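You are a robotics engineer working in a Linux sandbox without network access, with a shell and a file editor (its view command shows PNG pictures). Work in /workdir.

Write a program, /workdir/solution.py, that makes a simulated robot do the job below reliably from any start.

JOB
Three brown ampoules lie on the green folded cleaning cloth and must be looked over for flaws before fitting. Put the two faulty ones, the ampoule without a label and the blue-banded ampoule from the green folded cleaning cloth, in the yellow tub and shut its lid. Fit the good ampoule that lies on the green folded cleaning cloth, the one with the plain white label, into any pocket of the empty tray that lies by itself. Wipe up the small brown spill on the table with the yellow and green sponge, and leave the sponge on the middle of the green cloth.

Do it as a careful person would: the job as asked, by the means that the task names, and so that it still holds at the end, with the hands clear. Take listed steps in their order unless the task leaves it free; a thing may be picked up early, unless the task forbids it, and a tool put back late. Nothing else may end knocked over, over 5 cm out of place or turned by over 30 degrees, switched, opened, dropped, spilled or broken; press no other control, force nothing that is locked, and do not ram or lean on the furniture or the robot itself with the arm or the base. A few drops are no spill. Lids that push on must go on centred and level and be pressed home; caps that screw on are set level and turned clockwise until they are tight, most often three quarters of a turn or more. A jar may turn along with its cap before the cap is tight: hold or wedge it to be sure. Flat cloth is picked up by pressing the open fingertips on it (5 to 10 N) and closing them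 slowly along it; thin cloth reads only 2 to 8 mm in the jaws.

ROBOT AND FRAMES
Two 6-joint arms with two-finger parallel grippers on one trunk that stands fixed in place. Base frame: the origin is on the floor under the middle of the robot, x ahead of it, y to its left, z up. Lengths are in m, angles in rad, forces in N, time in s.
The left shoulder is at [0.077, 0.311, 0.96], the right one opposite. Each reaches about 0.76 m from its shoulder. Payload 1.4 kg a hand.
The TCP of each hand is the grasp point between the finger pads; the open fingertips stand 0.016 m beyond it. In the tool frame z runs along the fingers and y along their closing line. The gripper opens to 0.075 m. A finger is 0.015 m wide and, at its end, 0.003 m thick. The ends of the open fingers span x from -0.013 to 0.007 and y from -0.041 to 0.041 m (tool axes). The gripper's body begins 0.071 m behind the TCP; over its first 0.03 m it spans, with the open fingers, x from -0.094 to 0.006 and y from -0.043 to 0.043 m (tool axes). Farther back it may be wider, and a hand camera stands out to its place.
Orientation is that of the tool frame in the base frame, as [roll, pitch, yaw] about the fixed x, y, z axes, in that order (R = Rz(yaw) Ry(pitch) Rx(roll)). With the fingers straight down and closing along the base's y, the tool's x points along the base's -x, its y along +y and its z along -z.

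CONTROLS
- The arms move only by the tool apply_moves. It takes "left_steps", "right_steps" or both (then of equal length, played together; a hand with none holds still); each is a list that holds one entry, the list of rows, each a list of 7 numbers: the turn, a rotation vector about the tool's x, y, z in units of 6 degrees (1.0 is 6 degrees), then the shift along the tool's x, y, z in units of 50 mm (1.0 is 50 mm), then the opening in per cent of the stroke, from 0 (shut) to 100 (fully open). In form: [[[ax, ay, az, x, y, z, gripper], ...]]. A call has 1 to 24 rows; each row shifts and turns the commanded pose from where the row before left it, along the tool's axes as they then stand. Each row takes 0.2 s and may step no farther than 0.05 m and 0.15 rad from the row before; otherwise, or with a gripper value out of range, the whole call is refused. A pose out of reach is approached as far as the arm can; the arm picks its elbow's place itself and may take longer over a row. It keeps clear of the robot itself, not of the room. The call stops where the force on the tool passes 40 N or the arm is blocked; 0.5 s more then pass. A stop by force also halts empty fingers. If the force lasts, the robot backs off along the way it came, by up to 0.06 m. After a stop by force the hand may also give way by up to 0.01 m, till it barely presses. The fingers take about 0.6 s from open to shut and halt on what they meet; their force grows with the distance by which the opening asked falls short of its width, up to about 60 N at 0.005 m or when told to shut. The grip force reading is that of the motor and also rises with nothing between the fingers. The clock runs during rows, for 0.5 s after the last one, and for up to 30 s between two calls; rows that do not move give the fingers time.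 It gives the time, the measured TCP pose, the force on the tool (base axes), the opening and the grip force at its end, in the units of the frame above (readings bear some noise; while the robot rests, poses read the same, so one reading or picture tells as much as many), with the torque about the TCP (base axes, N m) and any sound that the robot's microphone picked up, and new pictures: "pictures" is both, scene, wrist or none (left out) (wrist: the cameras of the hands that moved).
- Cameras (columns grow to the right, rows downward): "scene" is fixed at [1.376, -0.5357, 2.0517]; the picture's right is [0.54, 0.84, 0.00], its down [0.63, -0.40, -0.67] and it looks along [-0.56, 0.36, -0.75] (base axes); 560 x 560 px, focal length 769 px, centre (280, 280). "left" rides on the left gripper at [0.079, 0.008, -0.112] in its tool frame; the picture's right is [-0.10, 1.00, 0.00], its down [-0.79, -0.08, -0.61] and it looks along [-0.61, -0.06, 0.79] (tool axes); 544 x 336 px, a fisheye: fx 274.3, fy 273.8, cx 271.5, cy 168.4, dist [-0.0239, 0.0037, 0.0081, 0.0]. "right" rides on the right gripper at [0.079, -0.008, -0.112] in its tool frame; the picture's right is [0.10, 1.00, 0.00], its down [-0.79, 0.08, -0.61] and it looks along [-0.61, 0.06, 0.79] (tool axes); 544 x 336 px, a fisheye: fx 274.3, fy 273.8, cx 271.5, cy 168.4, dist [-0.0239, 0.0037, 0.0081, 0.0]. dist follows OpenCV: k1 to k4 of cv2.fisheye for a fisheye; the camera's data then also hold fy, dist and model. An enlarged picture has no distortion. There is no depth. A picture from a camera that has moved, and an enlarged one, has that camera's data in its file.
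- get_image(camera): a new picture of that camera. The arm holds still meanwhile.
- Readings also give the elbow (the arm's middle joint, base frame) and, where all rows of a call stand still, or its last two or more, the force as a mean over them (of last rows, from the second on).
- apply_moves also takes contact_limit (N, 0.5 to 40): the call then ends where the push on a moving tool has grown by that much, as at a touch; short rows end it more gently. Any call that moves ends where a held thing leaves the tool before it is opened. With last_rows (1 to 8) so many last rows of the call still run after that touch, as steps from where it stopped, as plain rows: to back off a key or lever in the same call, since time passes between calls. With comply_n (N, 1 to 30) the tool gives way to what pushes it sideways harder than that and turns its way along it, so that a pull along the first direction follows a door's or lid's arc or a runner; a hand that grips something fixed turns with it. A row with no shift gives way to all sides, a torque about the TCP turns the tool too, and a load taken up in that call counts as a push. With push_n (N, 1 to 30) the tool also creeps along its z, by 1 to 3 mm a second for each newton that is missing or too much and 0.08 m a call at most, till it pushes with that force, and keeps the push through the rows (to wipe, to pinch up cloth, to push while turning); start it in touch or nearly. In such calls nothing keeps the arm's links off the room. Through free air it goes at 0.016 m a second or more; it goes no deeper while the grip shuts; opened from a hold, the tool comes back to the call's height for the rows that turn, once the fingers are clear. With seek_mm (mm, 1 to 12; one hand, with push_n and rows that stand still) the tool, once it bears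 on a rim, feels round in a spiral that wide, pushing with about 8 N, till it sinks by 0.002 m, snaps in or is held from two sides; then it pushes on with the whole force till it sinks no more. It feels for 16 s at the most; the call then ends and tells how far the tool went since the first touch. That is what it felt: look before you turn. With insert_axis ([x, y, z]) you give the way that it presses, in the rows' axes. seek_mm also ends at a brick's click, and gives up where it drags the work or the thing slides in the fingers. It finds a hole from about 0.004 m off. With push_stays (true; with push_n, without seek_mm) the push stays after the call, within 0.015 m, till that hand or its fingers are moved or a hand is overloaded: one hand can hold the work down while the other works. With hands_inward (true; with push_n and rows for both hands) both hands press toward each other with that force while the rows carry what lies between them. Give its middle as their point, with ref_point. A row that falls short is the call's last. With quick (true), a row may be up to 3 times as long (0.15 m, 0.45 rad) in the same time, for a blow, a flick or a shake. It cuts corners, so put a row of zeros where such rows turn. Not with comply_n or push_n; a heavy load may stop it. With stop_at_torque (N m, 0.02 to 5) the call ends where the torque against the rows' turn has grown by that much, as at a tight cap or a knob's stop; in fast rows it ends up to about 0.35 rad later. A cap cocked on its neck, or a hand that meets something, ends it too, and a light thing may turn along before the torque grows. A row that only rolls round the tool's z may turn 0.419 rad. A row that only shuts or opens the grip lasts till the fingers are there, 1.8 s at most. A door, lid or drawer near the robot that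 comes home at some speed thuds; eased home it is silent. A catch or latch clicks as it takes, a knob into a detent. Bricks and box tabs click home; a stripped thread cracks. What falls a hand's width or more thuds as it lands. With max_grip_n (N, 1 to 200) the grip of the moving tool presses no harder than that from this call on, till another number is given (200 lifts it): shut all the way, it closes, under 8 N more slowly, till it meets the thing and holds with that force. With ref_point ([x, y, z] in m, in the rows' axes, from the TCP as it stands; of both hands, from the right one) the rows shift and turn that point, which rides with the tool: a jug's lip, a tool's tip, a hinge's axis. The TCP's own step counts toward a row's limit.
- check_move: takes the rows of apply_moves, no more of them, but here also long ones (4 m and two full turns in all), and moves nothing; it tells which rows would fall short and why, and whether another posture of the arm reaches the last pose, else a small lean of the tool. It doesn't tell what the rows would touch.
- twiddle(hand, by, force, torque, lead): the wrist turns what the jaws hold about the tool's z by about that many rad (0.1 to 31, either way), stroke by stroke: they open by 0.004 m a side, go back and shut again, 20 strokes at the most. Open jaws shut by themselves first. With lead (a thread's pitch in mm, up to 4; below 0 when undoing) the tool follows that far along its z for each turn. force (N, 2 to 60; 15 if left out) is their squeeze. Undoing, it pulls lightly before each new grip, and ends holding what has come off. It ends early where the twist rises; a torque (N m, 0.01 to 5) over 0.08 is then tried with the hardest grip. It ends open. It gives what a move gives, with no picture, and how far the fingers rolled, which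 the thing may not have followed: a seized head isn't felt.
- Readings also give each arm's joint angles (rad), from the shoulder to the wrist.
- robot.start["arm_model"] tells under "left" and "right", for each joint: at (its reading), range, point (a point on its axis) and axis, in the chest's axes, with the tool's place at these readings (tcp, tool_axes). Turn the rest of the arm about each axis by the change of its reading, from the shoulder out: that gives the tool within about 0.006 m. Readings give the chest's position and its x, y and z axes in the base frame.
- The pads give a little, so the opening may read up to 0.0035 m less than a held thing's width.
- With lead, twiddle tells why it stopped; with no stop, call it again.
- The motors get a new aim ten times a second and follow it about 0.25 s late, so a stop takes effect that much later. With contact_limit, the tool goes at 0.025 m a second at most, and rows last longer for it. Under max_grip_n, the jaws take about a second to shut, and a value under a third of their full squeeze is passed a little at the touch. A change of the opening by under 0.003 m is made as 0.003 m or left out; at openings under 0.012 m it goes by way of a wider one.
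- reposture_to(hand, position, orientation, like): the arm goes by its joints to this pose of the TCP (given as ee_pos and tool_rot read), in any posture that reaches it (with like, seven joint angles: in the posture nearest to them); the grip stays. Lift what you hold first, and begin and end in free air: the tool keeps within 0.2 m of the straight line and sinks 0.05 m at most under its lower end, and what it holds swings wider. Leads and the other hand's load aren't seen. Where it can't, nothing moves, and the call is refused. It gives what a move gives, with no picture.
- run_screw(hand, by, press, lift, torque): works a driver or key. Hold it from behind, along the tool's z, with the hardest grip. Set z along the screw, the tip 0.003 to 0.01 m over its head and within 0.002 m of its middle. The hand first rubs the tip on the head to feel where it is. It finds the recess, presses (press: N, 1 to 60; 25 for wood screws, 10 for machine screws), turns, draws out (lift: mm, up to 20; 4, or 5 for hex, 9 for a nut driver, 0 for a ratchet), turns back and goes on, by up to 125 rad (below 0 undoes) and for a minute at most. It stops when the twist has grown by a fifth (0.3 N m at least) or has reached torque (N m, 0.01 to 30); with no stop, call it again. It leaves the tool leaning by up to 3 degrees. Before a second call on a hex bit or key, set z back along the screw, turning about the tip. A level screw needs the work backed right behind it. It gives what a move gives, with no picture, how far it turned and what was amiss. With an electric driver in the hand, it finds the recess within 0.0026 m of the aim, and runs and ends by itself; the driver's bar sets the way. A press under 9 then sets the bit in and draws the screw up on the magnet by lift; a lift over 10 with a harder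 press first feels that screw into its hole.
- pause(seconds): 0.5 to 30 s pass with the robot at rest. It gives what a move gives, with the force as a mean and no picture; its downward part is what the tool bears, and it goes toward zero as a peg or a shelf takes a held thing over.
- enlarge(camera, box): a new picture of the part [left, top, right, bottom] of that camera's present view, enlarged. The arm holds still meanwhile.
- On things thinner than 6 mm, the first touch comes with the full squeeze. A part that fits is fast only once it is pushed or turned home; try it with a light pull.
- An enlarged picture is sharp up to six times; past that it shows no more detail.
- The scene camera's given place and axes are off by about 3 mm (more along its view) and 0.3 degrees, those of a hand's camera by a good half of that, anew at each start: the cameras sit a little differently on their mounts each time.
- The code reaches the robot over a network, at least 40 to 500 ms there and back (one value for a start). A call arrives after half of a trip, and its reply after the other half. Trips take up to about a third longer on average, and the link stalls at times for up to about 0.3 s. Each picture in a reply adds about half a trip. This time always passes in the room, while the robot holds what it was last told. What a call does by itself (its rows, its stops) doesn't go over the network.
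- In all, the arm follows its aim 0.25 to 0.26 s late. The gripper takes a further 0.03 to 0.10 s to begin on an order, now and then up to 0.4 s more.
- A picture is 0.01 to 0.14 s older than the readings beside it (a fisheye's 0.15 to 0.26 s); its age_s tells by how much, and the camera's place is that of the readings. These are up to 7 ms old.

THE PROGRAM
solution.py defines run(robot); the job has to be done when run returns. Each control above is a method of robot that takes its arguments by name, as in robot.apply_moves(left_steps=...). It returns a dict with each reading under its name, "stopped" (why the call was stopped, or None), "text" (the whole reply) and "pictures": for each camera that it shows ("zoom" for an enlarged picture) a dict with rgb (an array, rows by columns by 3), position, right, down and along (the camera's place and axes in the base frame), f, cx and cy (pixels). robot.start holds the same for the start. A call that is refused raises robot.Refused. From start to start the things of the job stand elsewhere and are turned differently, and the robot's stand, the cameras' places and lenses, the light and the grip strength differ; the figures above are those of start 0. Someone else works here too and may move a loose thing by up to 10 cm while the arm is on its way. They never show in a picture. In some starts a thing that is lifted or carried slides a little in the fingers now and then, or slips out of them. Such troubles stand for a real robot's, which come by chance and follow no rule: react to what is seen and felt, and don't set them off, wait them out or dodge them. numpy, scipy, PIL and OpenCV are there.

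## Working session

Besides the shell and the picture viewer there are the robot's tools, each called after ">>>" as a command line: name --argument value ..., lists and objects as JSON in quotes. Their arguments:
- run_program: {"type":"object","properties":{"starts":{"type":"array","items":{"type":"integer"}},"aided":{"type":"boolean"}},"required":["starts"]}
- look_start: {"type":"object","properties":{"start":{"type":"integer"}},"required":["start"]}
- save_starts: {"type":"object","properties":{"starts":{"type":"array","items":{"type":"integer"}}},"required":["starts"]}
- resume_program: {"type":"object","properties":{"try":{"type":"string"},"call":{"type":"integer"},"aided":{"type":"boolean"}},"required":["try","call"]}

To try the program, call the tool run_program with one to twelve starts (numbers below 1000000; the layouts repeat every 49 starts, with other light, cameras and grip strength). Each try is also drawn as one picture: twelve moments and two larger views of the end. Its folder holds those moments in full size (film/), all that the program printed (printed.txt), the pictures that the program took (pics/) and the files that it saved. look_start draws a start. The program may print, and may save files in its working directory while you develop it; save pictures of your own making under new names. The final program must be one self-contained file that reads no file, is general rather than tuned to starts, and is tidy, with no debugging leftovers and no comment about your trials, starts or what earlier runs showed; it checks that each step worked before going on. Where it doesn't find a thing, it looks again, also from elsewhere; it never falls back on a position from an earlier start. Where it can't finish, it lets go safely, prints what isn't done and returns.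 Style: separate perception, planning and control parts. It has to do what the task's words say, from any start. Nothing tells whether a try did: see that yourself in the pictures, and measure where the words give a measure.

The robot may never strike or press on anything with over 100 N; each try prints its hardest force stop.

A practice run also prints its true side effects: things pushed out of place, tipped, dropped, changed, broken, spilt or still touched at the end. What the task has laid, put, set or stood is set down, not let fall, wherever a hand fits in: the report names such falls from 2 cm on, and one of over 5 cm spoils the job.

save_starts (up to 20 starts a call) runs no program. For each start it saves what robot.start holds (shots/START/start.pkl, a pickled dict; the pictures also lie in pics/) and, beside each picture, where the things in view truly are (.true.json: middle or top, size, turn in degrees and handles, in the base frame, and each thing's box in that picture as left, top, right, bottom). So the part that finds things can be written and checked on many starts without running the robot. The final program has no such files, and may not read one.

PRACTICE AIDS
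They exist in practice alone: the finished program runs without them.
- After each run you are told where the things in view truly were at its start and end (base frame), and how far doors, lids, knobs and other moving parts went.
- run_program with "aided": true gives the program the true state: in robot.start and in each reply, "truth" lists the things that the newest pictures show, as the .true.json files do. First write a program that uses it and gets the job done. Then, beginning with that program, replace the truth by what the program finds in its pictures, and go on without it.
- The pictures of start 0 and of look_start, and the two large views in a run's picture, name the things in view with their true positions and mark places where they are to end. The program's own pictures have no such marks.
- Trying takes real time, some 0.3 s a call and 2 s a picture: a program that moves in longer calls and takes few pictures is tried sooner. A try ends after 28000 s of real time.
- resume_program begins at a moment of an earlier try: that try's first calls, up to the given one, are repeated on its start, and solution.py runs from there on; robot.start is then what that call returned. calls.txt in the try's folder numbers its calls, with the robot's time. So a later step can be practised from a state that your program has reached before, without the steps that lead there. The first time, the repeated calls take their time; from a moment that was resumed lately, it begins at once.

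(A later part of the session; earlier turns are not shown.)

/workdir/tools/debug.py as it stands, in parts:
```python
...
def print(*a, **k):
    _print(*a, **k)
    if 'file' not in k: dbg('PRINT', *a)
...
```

```bash
cd /workdir && cat src/g_job.py
```

```text
# =============================================================================
# The job: getting about, finding, picking and laying
# =============================================================================

GRIP_FORCE = 15
PARKING = {"left": [0.26, 0.47, 0.99], "right": [0.26, -0.47, 0.99]}
SURVEY_POINTS = [("right", [0.47, -0.24]), ("left", [0.45, 0.1]), ("right", [0.45, -0.05]), ("right", [0.58, -0.36]),
                 ("left", [0.58, 0.0]), ("left", [0.45, 0.28])]


class Worker:
    """The skills that the steps of the job share."""

    def __init__(self, robot):
        self.link, self.world = Link(robot), World()
        self.arms = {hand: Arm(self.link, hand) for hand in HANDS}
        self.things = self.world.things

    def planner(self, arm):
        return Planner(arm.hand, arm.slant, self.things)

    def best_arm(self, plan_with):
        """The arm with the cheapest plan, and that plan."""
        return min(((arm, plan_with(self.planner(arm))) for arm in self.arms.values()), key=lambda pair: pair[1].cost)

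    def nearest_arm(self, point):
        return min(self.arms.values(), key=lambda arm: np.linalg.norm(point - SHOULDER_AXIS[arm.hand]))

    def go(self, arm, goal):
        distance, angle = gap_between(arm.pose, goal)
        if distance > 0.003 or angle > 0.03:
            path = self.planner(arm).route(arm.pose, goal, arm.hull, 0.02 if arm.load else 0.03)
            if path is None or not arm.follow(path) and gap_between(arm.pose, goal)[0] > 0.015:
                raise Trouble(f"the {arm.hand} arm found no clear way")

    def park(self, arm):
        goal = tool_pose(PARKING[arm.hand], tool_rotation(bearing(arm.hand, PARKING[arm.hand]), 0.0))
        if gap_between(arm.pose, goal)[0] > 0.05:
            self.go(arm, goal)

    def travel(self, arm, goal):
        """Go to a pose by a clear way, with the other arm out of the work area."""
        self.park(next(other for other in self.arms.values() if other is not arm))
        self.go(arm, goal)

    def view(self, arm, point, distance, target=None, yaw=None):
        """Bring a hand's camera to bear on a point. Returns whether it could."""
        bulky = bool(arm.load) and arm.load[1] == "sponge"
        plan = plan_view(self.planner(arm), point, distance, arm.hull, target, yaw, bulky)
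        if plan:
            self.travel(arm, plan.poses[0])
        return bool(plan)

    def glance(self, arm, target=None, lid_moved=False):
        """Look from where the hand is. Returns whether the target was seen."""
        shot = arm.look()
        seen = self.world.observe(shot, target, lid_moved)
        arm.slant = shot.slant
        return target in seen

    def survey(self, names):
        """Search the whole work area, with the fixed camera and then with the hands. Returns what is missing."""
        missing = self.world.survey(self.link.scene(), names)
        for hand, place in SURVEY_POINTS:
            arm = self.arms[hand]
            if missing and self.view(arm, np.append(place, TABLE_Z), 0.4):
                missing = self.world.survey(arm.look(), missing)
        return missing

    def inspect(self, arm, name, lid_moved=False):
        """Look at a thing from close by; if it is not there, from other sides and then everywhere."""
        height, distance = {"tub": (0.09, 0.3), "cloth": (0.02, 0.3)}.get(name, (0.0, 0.25))
        for attempt, (scale, swing) in enumerate(((1, 0), (1.25, 0.7), (1.25, -0.7), (1, 0), (1.25, 0.7))):
            if name not in self.things or attempt == 3:
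                if self.survey([name]):
                    break
            elif attempt:
                self.world.notice_moves(self.link.scene())
            point = self.things[name].position + height * UP
            if self.view(arm, point, scale * distance, name, bearing(arm.hand, point) + swing):
                if self.glance(arm, name, lid_moved):
                    return
        raise Trouble(f"the {name} was not found")

    def spot(self, arm, label, near, reach):
        """Look from where the hand is for the ampoules around a place. Returns whether this one was seen."""
        shot = arm.look(near, reach + 0.03)
        seen = self.world.observe_ampoules(shot, near, reach, label)
        arm.slant = shot.slant
        return seen

    def find_ampoule(self, label):
        """Look an ampoule over where it should be, then from other sides and farther round."""
        last = self.things.pop(label, self.things["cloth"]).position
        around = [last + [0.1 * x, 0.1 * y, 0] for x, y in ((0, -1), (0, 1), (-0.8, 0), (1, 0))]
        looks = [(last, 0.23, 0), (last, 0.32, 0.7), (None, 0.26, 0), (last, 0.32, -0.7), *((p, 0.3, 0) for p in around)]
        for point, distance, swing in looks:
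            if point is None:
                self.inspect(self.nearest_arm(self.things["cloth"].position), "cloth")
                point = self.things["cloth"].position
            arm, point = self.nearest_arm(point), np.append(point[:2], TABLE_Z + CLOTH_HEIGHT)
            if self.view(arm, point, distance, yaw=bearing(arm.hand, point) + swing):
                self.glance(arm)
                if self.spot(arm, label, point, 0.42 * distance):
                    return True
        return False

    def locate(self, name):
        if name in NAMES:
            self.inspect(self.nearest_arm(self.things.get(name, self.things["tub"]).position), name)
        elif not self.find_ampoule(name):
            raise Trouble("the ampoule was not found")

    def pick(self, arm, name, purpose):
        """Hover over a thing, look at it again, grip it and lift it."""
        kind = self.things[name].kind
        self.park(next(other for other in self.arms.values() if other is not arm))
        arm.grip(JAWS[kind])
        for looks in range(4):
            plan = plan_grasp(self.planner(arm), name, purpose)
            if not plan:
                raise Trouble(f"no grasp on the {kind} is within reach")
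            distance, angle = gap_between(arm.pose, plan.poses[0])
            if looks and distance < 0.02 and angle < 0.25:
                break
            self.travel(arm, plan.poses[0])
            if not (self.glance(arm, name) if kind == "sponge" else self.spot(arm, name, self.things[name].position, 0.04)):
                raise Trouble(f"the {kind} is no longer where it was")
        else:
            raise Trouble(f"the {kind} keeps moving")
        grasp = plan.poses[-1]
        arm.move(shifted(grasp, (0.02 if kind == "ampoule" else 0.035) * UP))
        if kind == "ampoule":
            arm.settle(shifted(grasp, 0.012 * UP), 0.002)
            arm.lower(shifted(grasp, 0.012 * UP), 0.033)
        else:
            arm.settle(shifted(grasp, 0.03 * UP), 0.002)
            arm.move(grasp, 0.008)
        arm.grip(0.0, GRIP_FORCE)
        if not arm.holds(kind):
            arm.grip(JAWS[kind])
            arm.move(plan.poses[0])
            raise Trouble(f"the grip missed the {kind}")
        arm.load = (name, kind, plan.held)
        del self.things[name]
        arm.move(shifted(grasp, 0.025 * UP), 0.008)

    def lay(self, arm, plan):
        """Set the load down until it bears, let go and draw back."""
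        name, kind, held = arm.load
        self.travel(arm, plan.poses[0])
        arm.settle(shifted(plan.poses[-1], 0.01 * UP), 0.003)
        arm.lower(shifted(plan.poses[-1], 0.01 * UP), 0.033)
        self.leave(arm, arm.pose @ held)
        arm.release(JAWS[kind])
        arm.move(shifted(arm.pose, HOVER * UP), 0.01)

    def leave(self, arm, pose):
        """Note where the load has been left or has fallen."""
        name, kind, _ = arm.load
        on_cloth = self.world.covers("cloth", pose[:3, 3])
        height = TABLE_Z + CLOTH_HEIGHT * on_cloth + AMPOULE_RADIUS * (kind == "ampoule")
        self.things[name] = Thing(kind, np.append(pose[:2, 3], height), np.arctan2(pose[1, 0], pose[0, 0]),
                                  ground="cloth" if on_cloth else "table")

    def lay_aside(self, arm):
        """Lay the load on a bare place that suits both arms, pointing away from the robot."""
        name, kind, held = arm.load
        places = self.world.free_places(self.link.scene(), 0.065 if kind == "sponge" else 0.042, name)
        reaches = np.linalg.norm(places[:, None, :2] - [axis[:2] for axis in SHOULDER_AXIS.values()], axis=-1)
        costs = 15 * np.maximum(reaches.max(axis=1), 0.48)
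        plan = Plan()
        if len(places):
            plan = plan_laying(self.planner(arm), kind, held, np.column_stack([places, costs])[np.argsort(costs)[:60]], 0.0)
        if not plan:
            raise Trouble(f"there is no free place for the {kind}")
        self.lay(arm, plan)

    def fetch(self, name, purpose, prepare=lambda arm: None):
        """Take a thing in the hand that suits `purpose`, by way of a handier place if no grasp does.

        `prepare(arm)` is called while that hand is still empty.
        """
        holder = next((arm for arm in self.arms.values() if arm.load), None)
        if holder and holder.load[0] == name and np.isfinite(purpose(self.planner(holder), holder.load[2])):
            return holder
        if holder:
            self.lay_aside(holder)
        for _ in range(3):
            self.locate(name)
            arm, plan = self.best_arm(lambda planner: plan_grasp(planner, name, purpose))
            if plan:
                prepare(arm)
                self.pick(arm, name, purpose)
                return arm
            arm, plan = self.best_arm(lambda planner: plan_grasp(planner, name, lambda *_: 0.0))
            self.pick(arm, name, lambda *_: 0.0)
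            self.lay_aside(arm)
        raise Trouble("no arm can carry it there")

    def recover(self, trouble):
        """After trouble: note what has fallen and draw the hands back from whatever they are near."""
        for arm in self.arms.values():
            if arm.load and isinstance(trouble, Slipped):
                self.leave(arm, arm.pose @ arm.load[2])
                arm.load = None
            if self.planner(arm).clearance(arm.pose, arm.hull) < 0.015:
                ways = np.array([shifted(arm.pose, 0.03 * way) for way in (UP, unit(UP - arm.pose[:3, 2]), -arm.pose[:3, 2])])
                arm.move(ways[np.argmax(self.planner(arm).clearance(ways, arm.hull))], 0.01)


# =============================================================================
# The job: its steps
# =============================================================================

class Job(Worker):
    ATTEMPTS = 5

    def __init__(self, robot):
        super().__init__(robot)
        self.tub_seen_by = None

    def take_stock(self):
        missing = self.world.survey(self.link.scene(), NAMES)
        for arm in self.arms.values():
            self.park(arm)
        missing = missing and self.survey(missing)
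        if {"cloth", "tub", "tray"} & set(missing):
            raise Trouble("not found: " + ", ".join(missing))

    def inspect_tub(self, arm, lid_moved=False):
        self.inspect(arm, "tub", lid_moved)
        self.tub_seen_by = arm

    def tub_is_below(self, arm):
        """From over the tub: whether it stands where it was seen. Its place is trued up to this posture."""
        shot, tub = arm.look(), self.things["tub"]
        (fitted,), (quality,), slant = refine(shot, [tub])
        if quality < 0.4 or np.linalg.norm(fitted.position - tub.position) > 0.025:
            return False
        self.things["tub"], arm.slant = replace(fitted, lid=tub.lid), slant
        return True

    def discard(self, label):
        """Lower a faulty ampoule into the tub as far as the hand fits, and let it go."""
        arm = self.fetch(label, lambda planner, held: plan_tub_release(planner, held).cost,
                         lambda arm: arm is self.tub_seen_by or self.inspect_tub(arm))
        for looks in range(4):
            before, plan = self.things["tub"], plan_tub_release(self.planner(arm), arm.load[2])
            if not plan:
                raise Trouble("the tub is out of reach")
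            self.travel(arm, plan.poses[0])
            if self.tub_is_below(arm):
                break
            self.inspect_tub(arm)
            if looks and np.linalg.norm(self.things["tub"].position - before.position) < 0.01:
                self.travel(arm, plan.poses[0])
                break
        else:
            raise Trouble("the tub keeps moving")
        poses = self.things["tub"].pose @ np.linalg.inv(before.pose) @ plan.poses
        arm.settle(poses[0], 0.003)
        try:
            arm.move(poses[-1], 0.008)
        except Slipped:
            if not self.world.covers("tub", (arm.pose @ arm.load[2])[:3, 3]):
                raise
        arm.release(TUB_JAWS)
        self.link.call("pause", seconds=0.5)
        arm.move(poses[0], 0.012)

    def shut_lid(self):
        """Lead the lid over with the shut fingertips, then press it down until its catch takes."""
        arm, clicked = self.tub_seen_by or self.nearest_arm(self.things["tub"].position), False
        for _ in range(7):
            goal = np.radians(60) if self.things["tub"].lid > np.radians(80) else 0.0
            if not clicked:
                arm, _ = self.best_arm(lambda planner: plan_lid_push(planner, goal))
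            self.inspect_tub(arm, lid_moved=True)
            tub = self.things["tub"]
            if clicked and tub.lid < 0.1:
                self.things["tub"] = replace(tub, lid=0.0)
                return
            goal = np.radians(60) if tub.lid > np.radians(80) else 0.0
            plan = plan_lid_push(self.planner(arm), goal)
            clicked = bool(plan) and self.push_lid(arm, plan, goal)
        raise Trouble("the lid did not shut")

    def push_lid(self, arm, plan, goal):
        """Carry out one push. Returns whether the lid has been pressed home."""
        arm.grip(0.0, GRIP_FORCE)
        self.travel(arm, plan.poses[0])
        arm.settle(plan.poses[0], 0.004)
        arm.move(plan.poses[1], 0.012)
        self.things["tub"] = replace(self.things["tub"], lid=goal)
        self.link.heard("click")
        if goal > 0:
            arm.follow(plan.poses[2:])
            outward = (self.things["tub"].pose @ lid_frame(goal))[:3, 2]
            arm.move(shifted(arm.pose, 0.015 * outward))
            arm.move(shifted(arm.pose, -0.02 * arm.pose[:3, 2]))
            return False
        above = shifted(plan.poses[-1], 0.012 * UP)
        arm.follow([*(pose for pose in plan.poses[2:] if pose[2, 3] > above[2, 3]), above])
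        home = self.link.heard("click") or arm.lower(above, 0.036, 0.009, until=lambda: self.link.heard("click"))
        arm.move(shifted(arm.pose, 0.035 * UP))
        return home

    def seat_error(self, arm, pocket, along, rise):
        """Look at tray and ampoule. Returns the tool's goal and the foot's error (along, across, up)."""
        name, kind, held = arm.load
        wide = arm.look(self.things["tray"].position, 0.12)
        found = self.world.sight(wide, {"tray": self.things["tray"]}, 0.03)
        if not found:
            raise Trouble("the tray is no longer where it was")
        self.things["tray"], arm.slant = found["tray"], wide.slant
        fitted, quality = fit_held(arm.look((arm.pose @ held)[:3, 3], 0.032, masked=False), held)
        if quality > 0.5:
            arm.load, held = (name, kind, fitted), fitted
        goal, foot = shifted(seat_pose(found["tray"], pocket, along), rise * UP), np.array([-0.021, 0, 0])
        error = (carry(arm.pose @ held, foot) - carry(goal, foot)) @ found["tray"].pose[:3, :3]
        return goal @ np.linalg.inv(held), error

    def line_up(self, arm, pocket, along, rise, tolerance, tries):
        """Correct by eye until the foot is within the tolerances. Returns whether it is."""
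        for _ in range(tries):
            goal, error = self.seat_error(arm, pocket, along, rise)
            if np.all(np.abs(error) < tolerance) and gap_between(arm.pose, goal)[1] < 0.04:
                return True
            arm.settle(goal, 0.0006)
        return False

    def fit_good_ampoule(self):
        """Put the foot into a pocket, draw it back to the pocket's end, and let the rest sink in."""
        arm = self.fetch("plain", lambda planner, held: choose_pocket(planner, held)[1],
                         lambda arm: self.inspect(arm, "tray"))
        pocket, _ = choose_pocket(self.planner(arm), arm.load[2])
        self.travel(arm, shifted(seat_pose(self.things["tray"], pocket), 0.025 * UP) @ np.linalg.inv(arm.load[2]))
        if not self.glance(arm, "tray"):
            self.inspect(arm, "tray")
            raise Trouble("the tray is no longer where it was")
        self.line_up(arm, pocket, 0.001, 0.014, 0.004, 2)
        self.line_up(arm, pocket, 0.001, 0.006, (0.0015, 0.0008, 0.0015), 5)
        arm.move(shifted(arm.pose, -0.006 * UP), 0.003)
        if not self.line_up(arm, pocket, -0.002, 0.0, (0.0015, 0.0013, 0.0015), 5):
            raise Trouble("the ampoule's foot did not find the pocket")
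        tray = self.things["tray"]
        self.things["plain"] = Thing("ampoule", carry(tray.pose, [0, pocket, SEATED_HEIGHT]), tray.yaw, ground="plastic")
        arm.release(0.017)
        arm.move(shifted(arm.pose, 0.035 * UP), 0.007)
        self.check_seat(arm, pocket)

    def check_seat(self, arm, pocket):
        point = self.things["plain"].position
        for swing in (0.0, -0.8):
            self.view(arm, point, 0.2, yaw=self.things["tray"].yaw + swing)
            self.glance(arm, "tray")
            arm.look(point, 0.04)

    def sponge_cost(self, planner, held):
        wipe = plan_wipe(planner, held).cost if "spill" in self.things else 0.0
        return wipe + self.plan_sponge_rest(planner, held).cost

    def plan_sponge_rest(self, planner, held):
        return plan_laying(planner, "sponge", held, [[*self.things["cloth"].position + CLOTH_HEIGHT * UP, 0.0]])

    def wipe(self):
        """Rub the sponge to and fro over the spill until none of it is seen."""
        if not any(arm.load for arm in self.arms.values()):
            self.locate("spill")
        arm = self.fetch("sponge", self.sponge_cost)
        for _ in range(4):
            plan = plan_wipe(self.planner(arm), arm.load[2])
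            if not plan:
                raise Trouble("the spill is out of reach")
            above, on, one_end, other_end = plan.poses
            self.travel(arm, above)
            arm.settle(shifted(on, 0.012 * UP), 0.003)
            if not arm.lower(shifted(on, 0.012 * UP), 0.036):
                raise Trouble("the sponge did not meet the table")
            depth = (tip_of(arm.pose) - tip_of(on))[2] - 0.004
            corners = [shifted(pose, depth * UP) for pose in (on, *[one_end, other_end] * 3, on)]
            arm.follow(np.concatenate([line_between(a, b, 0.01) for a, b in zip(corners, corners[1:])]))
            arm.move(above, 0.01)
            if self.spill_is_gone(arm):
                del self.things["spill"]
                return
        raise Trouble("some of the spill is left")

    def spill_is_gone(self, arm):
        spill = self.things["spill"]
        for swing in (0.0, 0.8, -0.8):
            if self.view(arm, spill.position, 0.24, yaw=bearing(arm.hand, spill.position) + swing):
                area, middle, in_view = spill_left(arm.look(), spill)
                if area > 2e-5:
                    self.things["spill"] = replace(spill, position=middle)
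                    return False
                if in_view:
                    return True
        return False

    def rest_sponge(self):
        """Lay the sponge on the middle of the cloth and see that it lies there."""
        arm = self.fetch("sponge", lambda planner, held: self.plan_sponge_rest(planner, held).cost)
        self.inspect(arm, "cloth")
        plan = self.plan_sponge_rest(self.planner(arm), arm.load[2])
        if not plan:
            raise Trouble("the cloth is out of reach")
        self.lay(arm, plan)
        self.locate("sponge")
        if np.linalg.norm((self.things["sponge"].position - self.things["cloth"].position)[:2]) > 0.025:
            raise Trouble("the sponge lies off the middle of the cloth")

    def attempt(self, step):
        """Carry out a step, starting it again after trouble. Returns the last trouble if it never works."""
        trouble = None
        for _ in range(self.ATTEMPTS):
            try:
                if trouble:
                    self.recover(trouble)
                step()
                return None
            except Trouble as error:
                trouble = error
                print("  trouble:", trouble)
        return trouble

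    def clear_hands(self):
        for arm in self.arms.values():
            if arm.load:
                self.lay_aside(arm)
        for arm in self.arms.values():
            self.park(arm)

    def run(self):
        steps = [("find the things", self.take_stock, ()),
                 ("put the ampoule without a label in the tub", lambda: self.discard("bare"), (0,)),
                 ("put the blue-banded ampoule in the tub", lambda: self.discard("blue"), (0,)),
                 ("shut the tub's lid", self.shut_lid, (1, 2)),
                 ("fit the good ampoule into the tray", self.fit_good_ampoule, (0,)),
                 ("wipe up the spill", self.wipe, (0,)),
                 ("leave the sponge on the middle of the cloth", self.rest_sponge, (0,)),
                 ("clear the hands", self.clear_hands, ())]
        done = set()
        for number, (words, step, needs) in enumerate(steps):
            trouble = self.attempt(step) if done.issuperset(needs) else "an earlier step is not done"
            print(f"NOT DONE: {words} ({trouble})" if trouble else f"done: {words}")
            if not trouble:
                done.add(number)


def run(robot):
    Job(robot).run()
```

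```bash
cd /workdir && grep -v refine runs/016_start39/debug.txt | sed -n 75,260p | cut -c1-230; ls runs/016_start39 runs/016_start39/pics | head -30
```

```text
[ 96]     sight #17 -> {tub[541, -46, 720] y-181 lid-0} 
[ 96]     sight #17 -> {tray[335, -31, 720] y-0} 
[ 96]     sight #17 -> {sponge[450, -182, 720] y3} 
[ 97]     go R tip[475, -169, 985] t19 -> None [-1.6, -1.3, 2.5]
[ 99]     sight #18 -> {tub[547, -46, 720] y-362 lid1} 
[ 99] PRINT done: shut the tub's lid
[ 99] > fit_good_ampoule 
[ 99] > find_ampoule plain
[100]     go R tip[260, -470, 990] t0 -> None [-1.9, -0.0, -1.1]
[101]     go L tip[372, 114, 818] t7 -> None [-2.7, -1.2, -1.7]
[103]     sight #19 -> {cloth[389, 154, 720] y0, tray[338, -49, 720] y-1} 
[105]     observe_ampoules #20 plain -> True {ampoule[396, 102, 745] y-2}
[105] > inspect L tray
[106]     go L tip[314, -19, 815] t7 -> None [-0.9, -0.3, 0.1]
[108]     sight #21 -> {spill[326, -228, 720] y0, tub[557, -61, 720] y-452 lid-4, tray[337, -52, 720] y-1} 
[108] > pick L plain
[109]     grip L 0.028 -> None 0.0281
[110]     go L tip[391, 102, 795] t12 -> None [-3.2, 1.4, -0.9]
[112]     observe_ampoules #22 plain -> True {ampoule[398, 105, 745] y-1}
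[123]     lower L tip[393, 105, 752] t12 0.033 -> True tip[394, 104, 737] t12 F[2.1, -3.1, 9.2]
[124]     grip L 0 15 -> None 0.0095
[126]     go L tip[333, -45, 755] t28 -> None [1.9, -6.1, 3.1]
[128]     sight #23 -> {cloth[380, 134, 720] y0, spill[341, -231, 720] y0, tray[344, -51, 720] y0} 
[130]     sight #24 -> {tray[341, -50, 720] y-1} 
[132]     seat_error L 0.0065 0.001 0.014 -> (tip[343, -42, 744] t29, [-6.7, -8.8, 11.8]) est [-5.9, -2.5, 42.5] held [-2.6, -1.6, 10.2] -13 TRUE [2.0, -3.0, 41.0] tilt 53 yaw -71.0 -90.0
[137]     sight #26 -> {tray[343, -49, 720] y-0} 
[139]     seat_error L 0.0065 0.001 0.014 -> (tip[345, -41, 743] t30, [-1.2, -1.2, 2.6]) est [-0.1, 4.9, 32.3] held [-2.2, -1.1, 9.4] -14 TRUE [8.0, 4.0, 29.0] tilt 52 yaw -73.0 -90.0
[141]     sight #28 -> {tray[343, -49, 720] y-0} 
[143]     seat_error L 0.0065 0.001 0.006 -> (tip[345, -41, 735] t30, [-0.4, -1.4, 10.5]) est [0.6, 4.7, 32.2] held [-2.6, -1.2, 9.7] -14 TRUE [8.0, 4.0, 29.0] tilt 52 yaw -73.0 -90.0
[148]     sight #30 -> {tray[342, -49, 720] y0} 
[150]     seat_error L 0.0065 0.001 0.006 -> (tip[345, -42, 735] t30, [1.8, 1.8, 0.1]) est [2.7, 8.2, 22.1] held [-2.1, -1.2, 9.4] -14 TRUE [11.0, 7.0, 19.0] tilt 53 yaw -71.0 -90.0
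[155]     sight #32 -> {tray[341, -51, 720] y0} 
[157]     seat_error L 0.0065 0.001 0.006 -> (tip[344, -43, 735] t30, [0.6, 1.7, -0.9]) est [1.6, 8.1, 21.0] held [-2.3, -1.2, 9.1] -14 TRUE [10.0, 7.0, 18.0] tilt 53 yaw -71.0 -90.0
[162]     sight #34 -> {tray[342, -49, 720] y0} 
[164]     seat_error L 0.0065 0.001 0.006 -> (tip[344, -41, 735] t30, [0.9, -2.3, 2.2]) est [1.9, 4.3, 24.0] held [-2.3, -1.2, 9.5] -14 TRUE [10.0, 3.0, 21.0] tilt 53 yaw -71.0 -90.0
[169]     sight #36 -> {tray[343, -49, 720] y0} 
[171]     seat_error L 0.0065 0.001 0.006 -> (tip[345, -41, 735] t30, [-0.7, -0.6, -0.5]) est [0.3, 5.8, 21.5] held [-2.4, -1.2, 9.5] -14 TRUE [8.0, 5.0, 19.0] tilt 53 yaw -71.0 -90.0
[174]     sight #38 -> {tray[342, -49, 720] y0} 
[176]     seat_error L 0.0065 -0.002 0 -> (tip[341, -41, 729] t30, [3.6, -3.1, 4.2]) est [1.6, 3.5, 20.0] held [-2.3, -1.3, 9.6] -14 TRUE [9.0, 2.0, 17.0] tilt 52 yaw -71.0 -90.0
[181]     sight #40 -> {tray[338, -50, 720] y0} 
[183]     seat_error L 0.0065 -0.002 0 -> (tip[338, -42, 729] t31, [3.2, 1.6, -0.7]) est [1.3, 8.0, 14.8] held [-2.2, -1.2, 9.2] -15 TRUE [9.0, 7.0, 12.0] tilt 53 yaw -72.0 -90.0
[188]     sight #42 -> {tray[335, -50, 720] y0} 
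[190]     seat_error L 0.0065 -0.002 0 -> (tip[334, -43, 729] t31, [3.7, 0.3, 0.0]) est [1.7, 6.8, 16.0] held [-2.7, -1.3, 9.7] -15 TRUE [9.0, 6.0, 14.0] tilt 53 yaw -71.0 -89.0
[195]     sight #44 -> {tray[332, -52, 720] y2} 
[197]     seat_error L 0.0065 -0.002 0 -> (tip[332, -44, 729] t31, [2.2, 1.3, -0.0]) est [0.2, 7.4, 15.9] held [-2.1, -1.3, 9.2] -15 TRUE [8.0, 6.0, 13.0] tilt 53 yaw -71.0 -89.0
[202]     sight #46 -> {tray[329, -52, 720] y2} 
[204]     seat_error L 0.0065 -0.002 0 -> (tip[328, -44, 729] t31, [2.6, 2.0, -0.4]) est [0.6, 8.3, 15.4] held [-2.2, -1.6, 9.3] -15 TRUE [9.0, 8.0, 13.0] tilt 53 yaw -70.0 -88.0
[205] PRINT   trouble: the ampoule's foot did not find the pocket
[205] > recover the ampoule's foot did not find the pocket
[206] > fit_good_ampoule 
[207]     go L tip[331, -57, 754] t31 -> None [0.8, 2.0, 1.1]
[209]     sight #48 -> {cloth[381, 129, 720] y0, spill[340, -233, 720] y0, tray[329, -53, 720] y3} 
[211]     sight #49 -> {tray[327, -51, 720] y1} 
[213]     seat_error L -0.0065 0.001 0.014 -> (tip[328, -56, 744] t31, [3.5, 1.5, 11.7]) est [4.4, -4.9, 41.8] held [-2.8, -1.5, 10.4] -15 TRUE [12.0, -5.0, 40.0] tilt 53 yaw -69.0 -87.0
[218]     sight #51 -> {tray[327, -51, 720] y1} 
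[220]     seat_error L -0.0065 0.001 0.014 -> (tip[330, -56, 743] t31, [-2.1, -0.9, -0.1]) est [-1.1, -7.5, 29.6] held [-2.3, -1.0, 9.1] -15 TRUE [7.0, -7.0, 27.0] tilt 52 yaw -71.0 -87.0
[222]     sight #53 -> {tray[327, -51, 720] y1} 
[224]     seat_error L -0.0065 0.001 0.006 -> (tip[330, -56, 735] t31, [-1.9, -1.0, 7.8]) est [-0.8, -7.5, 29.5] held [-2.5, -1.0, 9.4] -15 TRUE [7.0, -7.0, 27.0] tilt 52 yaw -71.0 -87.0
[229]     sight #55 -> {tray[328, -50, 720] y2} 
[231]     seat_error L -0.0065 0.001 0.006 -> (tip[331, -55, 735] t32, [-1.4, -0.3, -0.1]) est [-0.4, -6.8, 21.7] held [-2.3, -1.3, 9.0] -16 TRUE [8.0, -7.0, 19.0] tilt 52 yaw -71.0 -87.0
[234]     sight #57 -> {tray[327, -51, 720] y2} 
[236]     seat_error L -0.0065 -0.002 0 -> (tip[327, -57, 729] t31, [2.7, -0.1, -0.0]) est [0.7, -6.6, 15.8] held [-2.3, -1.0, 9.5] -15 TRUE [9.0, -7.0, 13.0] tilt 52 yaw -70.0 -87.0
[241]     sight #59 -> {tray[325, -50, 720] y1} 
[243]     seat_error L -0.0065 -0.002 0 -> (tip[324, -55, 729] t31, [2.5, -0.1, -0.6]) est [0.5, -6.3, 15.3] held [-2.5, -1.2, 9.3] -15 TRUE [9.0, -6.0, 12.0] tilt 52 yaw -70.0 -88.0
[248]     sight #61 -> {tray[321, -49, 720] y0} 
[250]     seat_error L -0.0065 -0.002 0 -> (tip[321, -55, 729] t31, [3.4, -0.9, -0.3]) est [1.5, -7.1, 15.6] held [-2.2, -1.2, 9.2] -15 TRUE [9.0, -7.0, 13.0] tilt 52 yaw -71.0 -88.0
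[251]    !  ["left hand out of reach, approached as far as the arm can: row 1 (row 1: the arm would meet the robot's body; short by 0.011 m and 0.035 rad)"]
[252]    !  ["left hand out of reach, approached as far as the arm can: row 1 (row 1: the arm would meet the robot's body; short by 0.006 m and 0.017 rad)"]
[253]    !  ["left hand out of reach, approached as far as the arm can: row 1 (row 1: the arm would meet the robot's body; short by 0.006 m and 0.017 rad)"]
[255]     sight #63 -> {tray[322, -50, 720] y0} 
[257]     seat_error L -0.0065 -0.002 0 -> (tip[321, -55, 729] t31, [3.2, -0.7, -0.5]) est [1.2, -7.0, 15.4] held [-2.2, -1.2, 9.4] -15 TRUE [9.0, -7.0, 13.0] tilt 52 yaw -71.0 -88.0
[258]    !  ["left hand out of reach, approached as far as the arm can: row 1 (row 1: the arm would meet the robot's body; short by 0.006 m and 0.017 rad)"]
[259]    !  ["left hand out of reach, approached as far as the arm can: row 1 (row 1: the arm would meet the robot's body; short by 0.006 m and 0.017 rad)"]
[260]    !  ["left hand out of reach, approached as far as the arm can: row 1 (row 1: the arm would meet the robot's body; short by 0.006 m and 0.017 rad)"]
[262]     sight #65 -> {tray[322, -50, 720] y1} 
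[264]     seat_error L -0.0065 -0.002 0 -> (tip[321, -55, 729] t31, [2.9, -0.3, -0.7]) est [0.9, -6.7, 15.1] held [-2.2, -1.2, 9.2] -15 TRUE [9.0, -6.0, 13.0] tilt 52 yaw -71.0 -88.0
[265]    !  ["left hand out of reach, approached as far as the arm can: row 1 (row 1: the arm would meet the robot's body; short by 0.006 m and 0.017 rad)"]
[266]    !  ["left hand out of reach, approached as far as the arm can: row 1 (row 1: the arm would meet the robot's body; short by 0.006 m and 0.017 rad)"]
[267]    !  ["left hand out of reach, approached as far as the arm can: row 1 (row 1: the arm would meet the robot's body; short by 0.007 m and 0.017 rad)"]
[267] PRINT   trouble: the ampoule's foot did not find the pocket
[267] > recover the ampoule's foot did not find the pocket
[268] > fit_good_ampoule 
[268]     go L tip[323, -55, 754] t31 -> None [-0.7, 1.2, -0.3]
[270]     sight #67 -> {cloth[385, 132, 720] y0, spill[340, -231, 720] y0, tray[324, -50, 720] y2} 
[272]     sight #68 -> {tray[322, -49, 720] y1} 
[274]     seat_error L -0.0065 0.001 0.014 -> (tip[324, -54, 743] t31, [-1.4, 0.3, 10.0]) est [-0.4, -6.2, 40.0] held [-2.5, -1.2, 9.8] -15 TRUE [8.0, -6.0, 38.0] tilt 53 yaw -71.0 -88.0
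[275]    !  ["left hand out of reach, approached as far as the arm can: row 1 (row 1: the arm would meet the robot's body; short by 0.019 m and 0.035 rad)"]
[276]    !  ["left hand out of reach, approached as far as the arm can: row 1 (row 1: the arm would meet the robot's body; short by 0.017 m and 0.017 rad)"]
[279]     sight #70 -> {tray[323, -48, 720] y1} 
[281]     seat_error L -0.0065 0.001 0.014 -> (tip[325, -53, 743] t31, [-2.8, -0.3, 0.2]) est [-1.7, -7.0, 29.9] held [-2.6, -1.2, 9.5] -15 TRUE [7.0, -7.0, 27.0] tilt 52 yaw -72.0 -88.0
[283]     sight #72 -> {tray[323, -48, 720] y1} 
[285]     seat_error L -0.0065 0.001 0.006 -> (tip[325, -53, 735] t31, [-2.3, 0.2, 8.0]) est [-1.3, -6.4, 29.7] held [-2.6, -1.3, 9.5] -15 TRUE [7.0, -6.0, 27.0] tilt 52 yaw -72.0 -88.0
[290]     sight #74 -> {tray[323, -48, 720] y1} 
[292]     seat_error L -0.0065 0.001 0.006 -> (tip[325, -53, 735] t31, [4.4, -6.3, 4.2]) est [5.4, -12.7, 26.2] held [-2.4, -1.2, 9.4] -15 TRUE [14.0, -12.0, 23.0] tilt 51 yaw -71.0 -88.0
[297]     sight #76 -> {tray[322, -49, 720] y1} 
[299]     seat_error L -0.0065 0.001 0.006 -> (tip[325, -54, 735] t32, [-0.9, 2.6, 0.9]) est [0.1, -3.9, 22.6] held [-2.2, -1.3, 9.6] -16 TRUE [9.0, -4.0, 20.0] tilt 52 yaw -71.0 -88.0
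[304]     sight #78 -> {tray[321, -49, 720] y0} 
[306]     seat_error L -0.0065 0.001 0.006 -> (tip[324, -54, 735] t32, [-0.8, 1.7, -0.9]) est [0.2, -4.8, 21.0] held [-2.0, -1.4, 8.9] -16 TRUE [9.0, -4.0, 18.0] tilt 53 yaw -71.0 -88.0
[311]     sight #80 -> {tray[322, -49, 720] y1} 
[313]     seat_error L -0.0065 0.001 0.006 -> (tip[324, -54, 735] t31, [-1.2, 1.8, -0.7]) est [-0.1, -4.9, 21.2] held [-2.5, -1.1, 9.4] -15 TRUE [8.0, -4.0, 18.0] tilt 53 yaw -72.0 -88.0
[319]     sight #82 -> {tray[323, -46, 720] y0} 
[321]     seat_error L -0.0065 -0.002 0 -> (tip[323, -52, 729] t32, [2.4, -0.0, -0.6]) est [0.4, -6.5, 15.2] held [-2.1, -1.3, 9.4] -16 TRUE [9.0, -6.0, 12.0] tilt 52 yaw -71.0 -88.0
[326]     sight #84 -> {tray[322, -46, 720] y0} 
[328]     seat_error L -0.0065 -0.002 0 -> (tip[321, -52, 729] t32, [2.4, 0.1, -0.7]) est [0.4, -6.3, 15.2] held [-2.4, -1.3, 9.5] -16 TRUE [9.0, -6.0, 12.0] tilt 52 yaw -71.0 -89.0
[329]    !  ["left hand out of reach, approached as far as the arm can: row 1 (row 1: the arm would meet the robot's body; short by 0.004 m and 0.017 rad)"]
[330]    !  ["left hand out of reach, approached as far as the arm can: row 1 (row 1: the arm would meet the robot's body; short by 0.006 m and 0.017 rad)"]
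[331]    !  ["left hand out of reach, approached as far as the arm can: row 1 (row 1: the arm would meet the robot's body; short by 0.006 m and 0.017 rad)"]
[333]     sight #86 -> {tray[321, -47, 720] y0} 
[335]     seat_error L -0.0065 -0.002 0 -> (tip[321, -52, 729] t32, [2.5, 0.4, -0.8]) est [0.5, -6.1, 15.1] held [-2.3, -1.3, 9.4] -16 TRUE [9.0, -6.0, 13.0] tilt 52 yaw -71.0 -89.0
[336]    !  ["left hand out of reach, approached as far as the arm can: row 1 (row 1: the arm would meet the robot's body; short by 0.006 m and 0.0 rad)"]
[337]    !  ["left hand out of reach, approached as far as the arm can: row 1 (row 1: the arm would meet the robot's body; short by 0.006 m and 0.0 rad)"]
[338]    !  ["left hand out of reach, approached as far as the arm can: row 1 (row 1: the arm would meet the robot's body; short by 0.006 m and 0.0 rad)"]
[340]     sight #88 -> {tray[321, -47, 720] y0} 
[342]     seat_error L -0.0065 -0.002 0 -> (tip[321, -52, 729] t32, [2.8, 0.5, -1.0]) est [0.8, -5.9, 15.0] held [-2.3, -1.3, 9.5] -16 TRUE [9.0, -6.0, 13.0] tilt 52 yaw -71.0 -89.0
[343]    !  ["left hand out of reach, approached as far as the arm can: row 1 (row 1: the arm would meet the robot's body; short by 0.007 m and 0.0 rad)"]
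[344]    !  ["left hand out of reach, approached as far as the arm can: row 1 (row 1: the arm would meet the robot's body; short by 0.006 m and 0.0 rad)"]
[345]    !  ["left hand out of reach, approached as far as the arm can: row 1 (row 1: the arm would meet the robot's body; short by 0.006 m and 0.0 rad)"]
[347]     sight #90 -> {tray[321, -46, 720] y0} 
[349]     seat_error L -0.0065 -0.002 0 -> (tip[321, -52, 729] t32, [2.5, 0.2, -0.8]) est [0.5, -6.1, 15.1] held [-2.4, -1.2, 9.5] -16 TRUE [8.0, -6.0, 13.0] tilt 52 yaw -71.0 -89.0
[350]    !  ["left hand out of reach, approached as far as the arm can: row 1 (row 1: the arm would meet the robot's body; short by 0.005 m and 0.017 rad)"]
[351]    !  ["left hand out of reach, approached as far as the arm can: row 1 (row 1: the arm would meet the robot's body; short by 0.006 m and 0.017 rad)"]
[352]    !  ["left hand out of reach, approached as far as the arm can: row 1 (row 1: the arm would meet the robot's body; short by 0.006 m and 0.017 rad)"]
[352] PRINT   trouble: the ampoule's foot did not find the pocket
[352] > recover the ampoule's foot did not find the pocket
[353]    !  ["left hand out of reach, approached as far as the arm can: row 1 (row 1: the arm would meet the robot's body; short by 0.012 m and 0.0 rad)"]
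[353] > fit_good_ampoule 
[354]    !  ["left hand out of reach, approached as far as the arm can: row 1 (row 1: the arm would meet the robot's body; short by 0.02 m and 0.017 rad)"]
[354] PRINT   trouble: the left arm found no clear way
[354] > recover the left arm found no clear way
[355]    !  ["left hand out of reach, approached as far as the arm can: row 1 (row 1: the arm would meet the robot's body; short by 0.014 m and 0.0 rad)"]
[355] > fit_good_ampoule 
[356]     go L tip[323, -52, 754] t32 -> None [1.3, -1.1, 3.3]
[358]     sight #92 -> {cloth[383, 131, 720] y0, spill[342, -234, 720] y0, tray[324, -47, 720] y2} 
[360]     sight #93 -> {tray[321, -46, 720] y0} 
[362]     seat_error L -0.0065 0.001 0.014 -> (tip[323, -51, 743] t31, [0.7, -1.5, 13.6]) est [1.7, -8.1, 43.7] held [-2.7, -1.4, 10.1] -15 TRUE [9.0, -8.0, 42.0] tilt 52 yaw -72.0 -89.0
[367]     sight #95 -> {tray[323, -45, 720] y0} 
[369]     seat_error L -0.0065 0.001 0.014 -> (tip[325, -50, 743] t32, [-3.5, 0.8, 1.9]) est [-2.4, -5.7, 31.5] held [-2.4, -1.4, 9.6] -16 TRUE [5.0, -6.0, 29.0] tilt 52 yaw -73.0 -89.0
[371]     sight #97 -> {tray[323, -45, 720] y0} 
[373]     seat_error L -0.0065 0.001 0.006 -> (tip[325, -50, 735] t32, [-3.7, 0.8, 10.1]) est [-2.6, -5.8, 31.7] held [-2.3, -1.4, 9.3] -16 TRUE [5.0, -6.0, 29.0] tilt 52 yaw -73.0 -89.0
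[378]     sight #99 -> {tray[323, -45, 720] y1} 
[380]     seat_error L -0.0065 0.001 0.006 -> (tip[325, -50, 735] t32, [2.5, 0.3, 0.9]) est [3.4, -6.1, 22.8] held [-2.6, -1.1, 9.7] -16 TRUE [11.0, -6.0, 20.0] tilt 52 yaw -71.0 -89.0
[385]     sight #101 -> {tray[322, -46, 720] y0} 
[387]     seat_error L -0.0065 0.001 0.006 -> (tip[324, -51, 735] t32, [1.7, 0.3, 1.7]) est [2.7, -6.1, 23.6] held [-2.1, -1.0, 9.3] -16 TRUE [10.0, -6.0, 21.0] tilt 52 yaw -71.0 -89.0
[392]     sight #103 -> {tray[321, -46, 720] y0} 
[394]     seat_error L -0.0065 0.001 0.006 -> (tip[323, -52, 735] t32, [1.3, 0.5, 0.7]) est [2.3, -5.9, 22.5] held [-2.2, -1.3, 9.5] -16 TRUE [10.0, -6.0, 20.0] tilt 52 yaw -71.0 -89.0
[397]     sight #105 -> {tray[321, -46, 720] y0} 
[399]     seat_error L -0.0065 -0.002 0 -> (tip[320, -51, 729] t32, [3.4, 1.5, 1.6]) est [1.4, -4.9, 17.3] held [-2.5, -1.3, 9.3] -16 TRUE [9.0, -5.0, 15.0] tilt 53 yaw -72.0 -89.0
[401]    !  ["left hand out of reach, approached as far as the arm can: row 1 (row 1: the arm would meet the robot's body; short by 0.007 m and 0.017 rad)"]
[402]    !  ["left hand out of reach, approached as far as the arm can: row 1 (row 1: the arm would meet the robot's body; short by 0.01 m and 0.017 rad)"]
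[404]     sight #107 -> {tray[320, -44, 720] y-1} 
[406]     seat_error L -0.0065 -0.002 0 -> (tip[320, -49, 729] t32, [2.5, 0.6, 0.1]) est [0.5, -5.7, 15.9] held [-2.4, -1.5, 9.4] -16 TRUE [8.0, -5.0, 13.0] tilt 53 yaw -71.0 -89.0
[407]    !  ["left hand out of reach, approached as far as the arm can: row 1 (row 1: the arm would meet the robot's body; short by 0.005 m and 0.035 rad)"]
[408]    !  ["left hand out of reach, approached as far as the arm can: row 1 (row 1: the arm would meet the robot's body; short by 0.006 m and 0.035 rad)"]
[409]    !  ["left hand out of reach, approached as far as the arm can: row 1 (row 1: the arm would meet the robot's body; short by 0.006 m and 0.035 rad)"]
[411]     sight #109 -> {tray[320, -45, 720] y-0} 
[413]     seat_error L -0.0065 -0.002 0 -> (tip[320, -50, 729] t32, [2.0, 0.7, 0.5]) est [-0.0, -5.5, 16.4] held [-2.3, -1.2, 9.0] -16 TRUE [8.0, -5.0, 14.0] tilt 53 yaw -71.0 -89.0
[414]    !  ["left hand out of reach, approached as far as the arm can: row 1 (row 1: the arm would meet the robot's body; short by 0.005 m and 0.035 rad)"]
[415]    !  ["left hand out of reach, approached as far as the arm can: row 1 (row 1: the arm would meet the robot's body; short by 0.005 m and 0.035 rad)"]
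[416]    !  ["left hand out of reach, approached as far as the arm can: row 1 (row 1: the arm would meet the robot's body; short by 0.004 m and 0.035 rad)"]
[418]     sight #111 -> {tray[321, -44, 720] y-1} 
[420]     seat_error L -0.0065 -0.002 0 -> (tip[320, -50, 729] t32, [1.7, 0.5, 0.8]) est [-0.3, -5.8, 16.7] held [-2.2, -1.3, 9.0] -16 TRUE [8.0, -5.0, 14.0] tilt 53 yaw -71.0 -89.0
[421]    !  ["left hand out of reach, approached as far as the arm can: row 1 (row 1: the arm would meet the robot's body; short by 0.005 m and 0.035 rad)"]
[422]    !  ["left hand out of reach, approached as far as the arm can: row 1 (row 1: the arm would meet the robot's body; short by 0.005 m and 0.035 rad)"]
[423]    !  ["left hand out of reach, approached as far as the arm can: row 1 (row 1: the arm would meet the robot's body; short by 0.005 m and 0.035 rad)"]
[425]     sight #113 -> {tray[321, -44, 720] y-1} 
[427]     seat_error L -0.0065 -0.002 0 -> (tip[320, -50, 729] t32, [1.8, 0.1, 0.8]) est [-0.2, -6.1, 16.6] held [-2.2, -1.0, 9.3] -16 TRUE [8.0, -5.0, 14.0] tilt 53 yaw -71.0 -89.0
[428]    !  ["left hand out of reach, approached as far as the arm can: row 1 (row 1: the arm would meet the robot's body; short by 0.003 m and 0.035 rad)"]
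[429]    !  ["left hand out of reach, approached as far as the arm can: row 1 (row 1: the arm would meet the robot's body; short by 0.004 m and 0.035 rad)"]
[430]    !  ["left hand out of reach, approached as far as the arm can: row 1 (row 1: the arm would meet the robot's body; short by 0.005 m and 0.035 rad)"]
[430] PRINT   trouble: the ampoule's foot did not find the pocket
[430] PRINT NOT DONE: fit the good ampoule into the tray (the ampoule's foot did not find the pocket)
[430] > wipe 
[430] > lay_aside L
[431] > lay L Plan(7.4)
[432]     go L tip[395, 46, 753] t16 -> None [0.1, -2.9, 5.7]
[440]     lower L tip[395, 46, 728] t16 0.033 -> True tip[395, 46, 716] t16 F[-2.0, 0.8, 8.8]
[441]     grip L 0.028 -> None 0.0274
[442] > inspect R sponge
[443]     go L tip[260, 470, 990] t0 -> None [-1.3, 1.2, 3.9]
[444]     go R tip[414, -205, 815] t7 -> None [-1.8, -1.8, -1.0]
[446]     sight #116 -> {sponge[455, -181, 720] y3, tray[320, -11, 720] y0} 
[446] > pick R sponge
[447]     grip R 0.075 -> None 0.0748
[448]     go R tip[455, -181, 787] t18 -> None [-2.8, -0.8, -1.4]
[450]     sight #117 -> {sponge[450, -179, 720] y3} 
[455]     grip R 0 15 -> None 0.0329
runs/016_start39:
calls.txt
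debug.txt
film
film.png
log.pkl
pics
printed.txt
solution.py

runs/016_start39/pics:
000_left.json
000_left.png
000_right.json
000_right.png
000_scene.json
000_scene.png
001_scene.json
001_scene.png
005_scene.json
005_scene.png
008_right.json
008_right.png
013_left.json
013_left.png
016_zoom.json
016_zoom.png
020_left.json
020_left.png
025_zoom.json
```

```bash
cd /workdir && grep -v refine runs/016_start39/debug.txt | sed -n 261,320p | cut -c1-230; cat runs/016_start39/printed.txt | tail -30; python3 - <<'E'
import json
T=json.load(open('/workdir/shots/39/pics/000_scene.true.json'))
print(json.dumps(T)[:3500])
E
```

```text
[457]     go R tip[342, -234, 767] t18 -> None [-3.4, 0.5, -0.4]
[468]     lower R tip[342, -234, 744] t18 0.036 -> True tip[342, -234, 723] t18 F[-3.3, -0.5, 14.9]
[472]     go R tip[356, -357, 778] t7 -> None [0.9, -1.4, 0.9]
[474]     spill_left #118 -> (0, [342.2, -234.2, 720.0], True) 
[474] PRINT done: wipe up the spill
[474] > rest_sponge 
[474] > inspect R cloth
[475]     go R tip[406, -27, 841] t7 -> None [-1.6, -0.2, 0.4]
[477]     sight #119 -> {cloth[395, 173, 720] y0} 
[477] > lay R Plan(1.1)
[478]     go R tip[394, 172, 794] t28 -> None [-0.0, -0.5, -2.7]
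[483]     lower R tip[394, 172, 769] t28 0.033 -> True tip[395, 174, 762] t29 F[-6.3, -7.5, 1.7]
[484]     grip R 0.075 -> None 0.075
[485] > inspect L sponge
[487]     go R tip[260, -470, 990] t0 -> None [-1.9, 2.2, 3.0]
[488]     go L tip[361, 189, 835] t7 -> None [-2.3, -0.0, -2.3]
[490]     sight #120 -> {cloth[396, 157, 720] y0, sponge[408, 154, 740] y53, tray[323, -41, 720] y-0} 
[490] PRINT done: leave the sponge on the middle of the cloth
[491]     go L tip[260, 470, 990] t0 -> None [0.5, 1.8, -1.0]
[491] PRINT done: clear the hands
[491] cpu 33.015839094 wall 1209.3777403831482
done: find the things
done: put the ampoule without a label in the tub
done: put the blue-banded ampoule in the tub
done: shut the tub's lid
  trouble: the ampoule's foot did not find the pocket
  trouble: the ampoule's foot did not find the pocket
  trouble: the ampoule's foot did not find the pocket
  trouble: the left arm found no clear way
  trouble: the ampoule's foot did not find the pocket
NOT DONE: fit the good ampoule into the tray (the ampoule's foot did not find the pocket)
done: wipe up the spill
done: leave the sponge on the middle of the cloth
done: clear the hands
{"time_s": 0.0, "things": [{"name": "unlabelled ampoule", "centre": [0.396, 0.22, 0.745], "size": [0.01, 0.05, 0.011], "yaw": -90.0, "tilt": 0, "foot_top_z": [0.74, 0.751], "box": [398, 378, 413, 401]}, {"name": "blue-banded ampoule", "centre": [0.396, 0.17, 0.745], "size": [0.01, 0.05, 0.011], "yaw": -90.0, "tilt": 0, "foot_top_z": [0.74, 0.751], "box": [364, 368, 380, 391]}, {"name": "reject tub lid", "centre": [0.477, -0.046, 0.856], "handles": [[0.452, -0.046, 0.899]], "moves": "turns", "axis": [-0.01, -1.0, 0.0], "pivot": [0.502, -0.047, 0.815], "now": 120.2, "shut_open": [0.0, 125.0], "box": [168, 265, 251,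 351]}, {"name": "ampoule", "centre": [0.396, 0.115, 0.745], "size": [0.01, 0.05, 0.011], "yaw": -90.0, "tilt": 0, "foot_top_z": [0.74, 0.751], "box": [328, 359, 345, 381]}, {"name": "empty ampoule tray", "top": [0.34, -0.03, 0.721], "size": [0.128, 0.052], "yaw": -90.0}, {"name": "sponge", "centre": [0.455, -0.184, 0.736], "corners": [[0.501, -0.211, 0.723], [0.498, -0.152, 0.723], [0.409, -0.157, 0.737], [0.412, -0.217, 0.723]], "top_z": 0.752, "box": [109, 318, 174, 371]}, {"name": "folded cleaning cloth", "centre": [0.39, 0.17, 0.73], "size": [0.161, 0.168, 0.02], "yaw": -90.0, "tilt": 0, "foot_top_z": [0.719, 0.741], "box": [301, 344, 438, 441]}, {"name": "empty ampoule tray", "centre": [0.34, -0.03, 0.723], "size": [0.142, 0.06, 0.007], "yaw": -90.0, "tilt": 0, "foot_top_z": [0.72, 0.727], "box": [239, 323, 308, 357]}, {"name": "yellow reject tub", "centre": [0.548, -0.047, 0.767], "size": [0.11, 0.087, 0.095], "yaw": 89.0, "tilt": 0, "foot_top_z": [0.72, 0.815], "box": [131, 333, 236, 444]}]}
```

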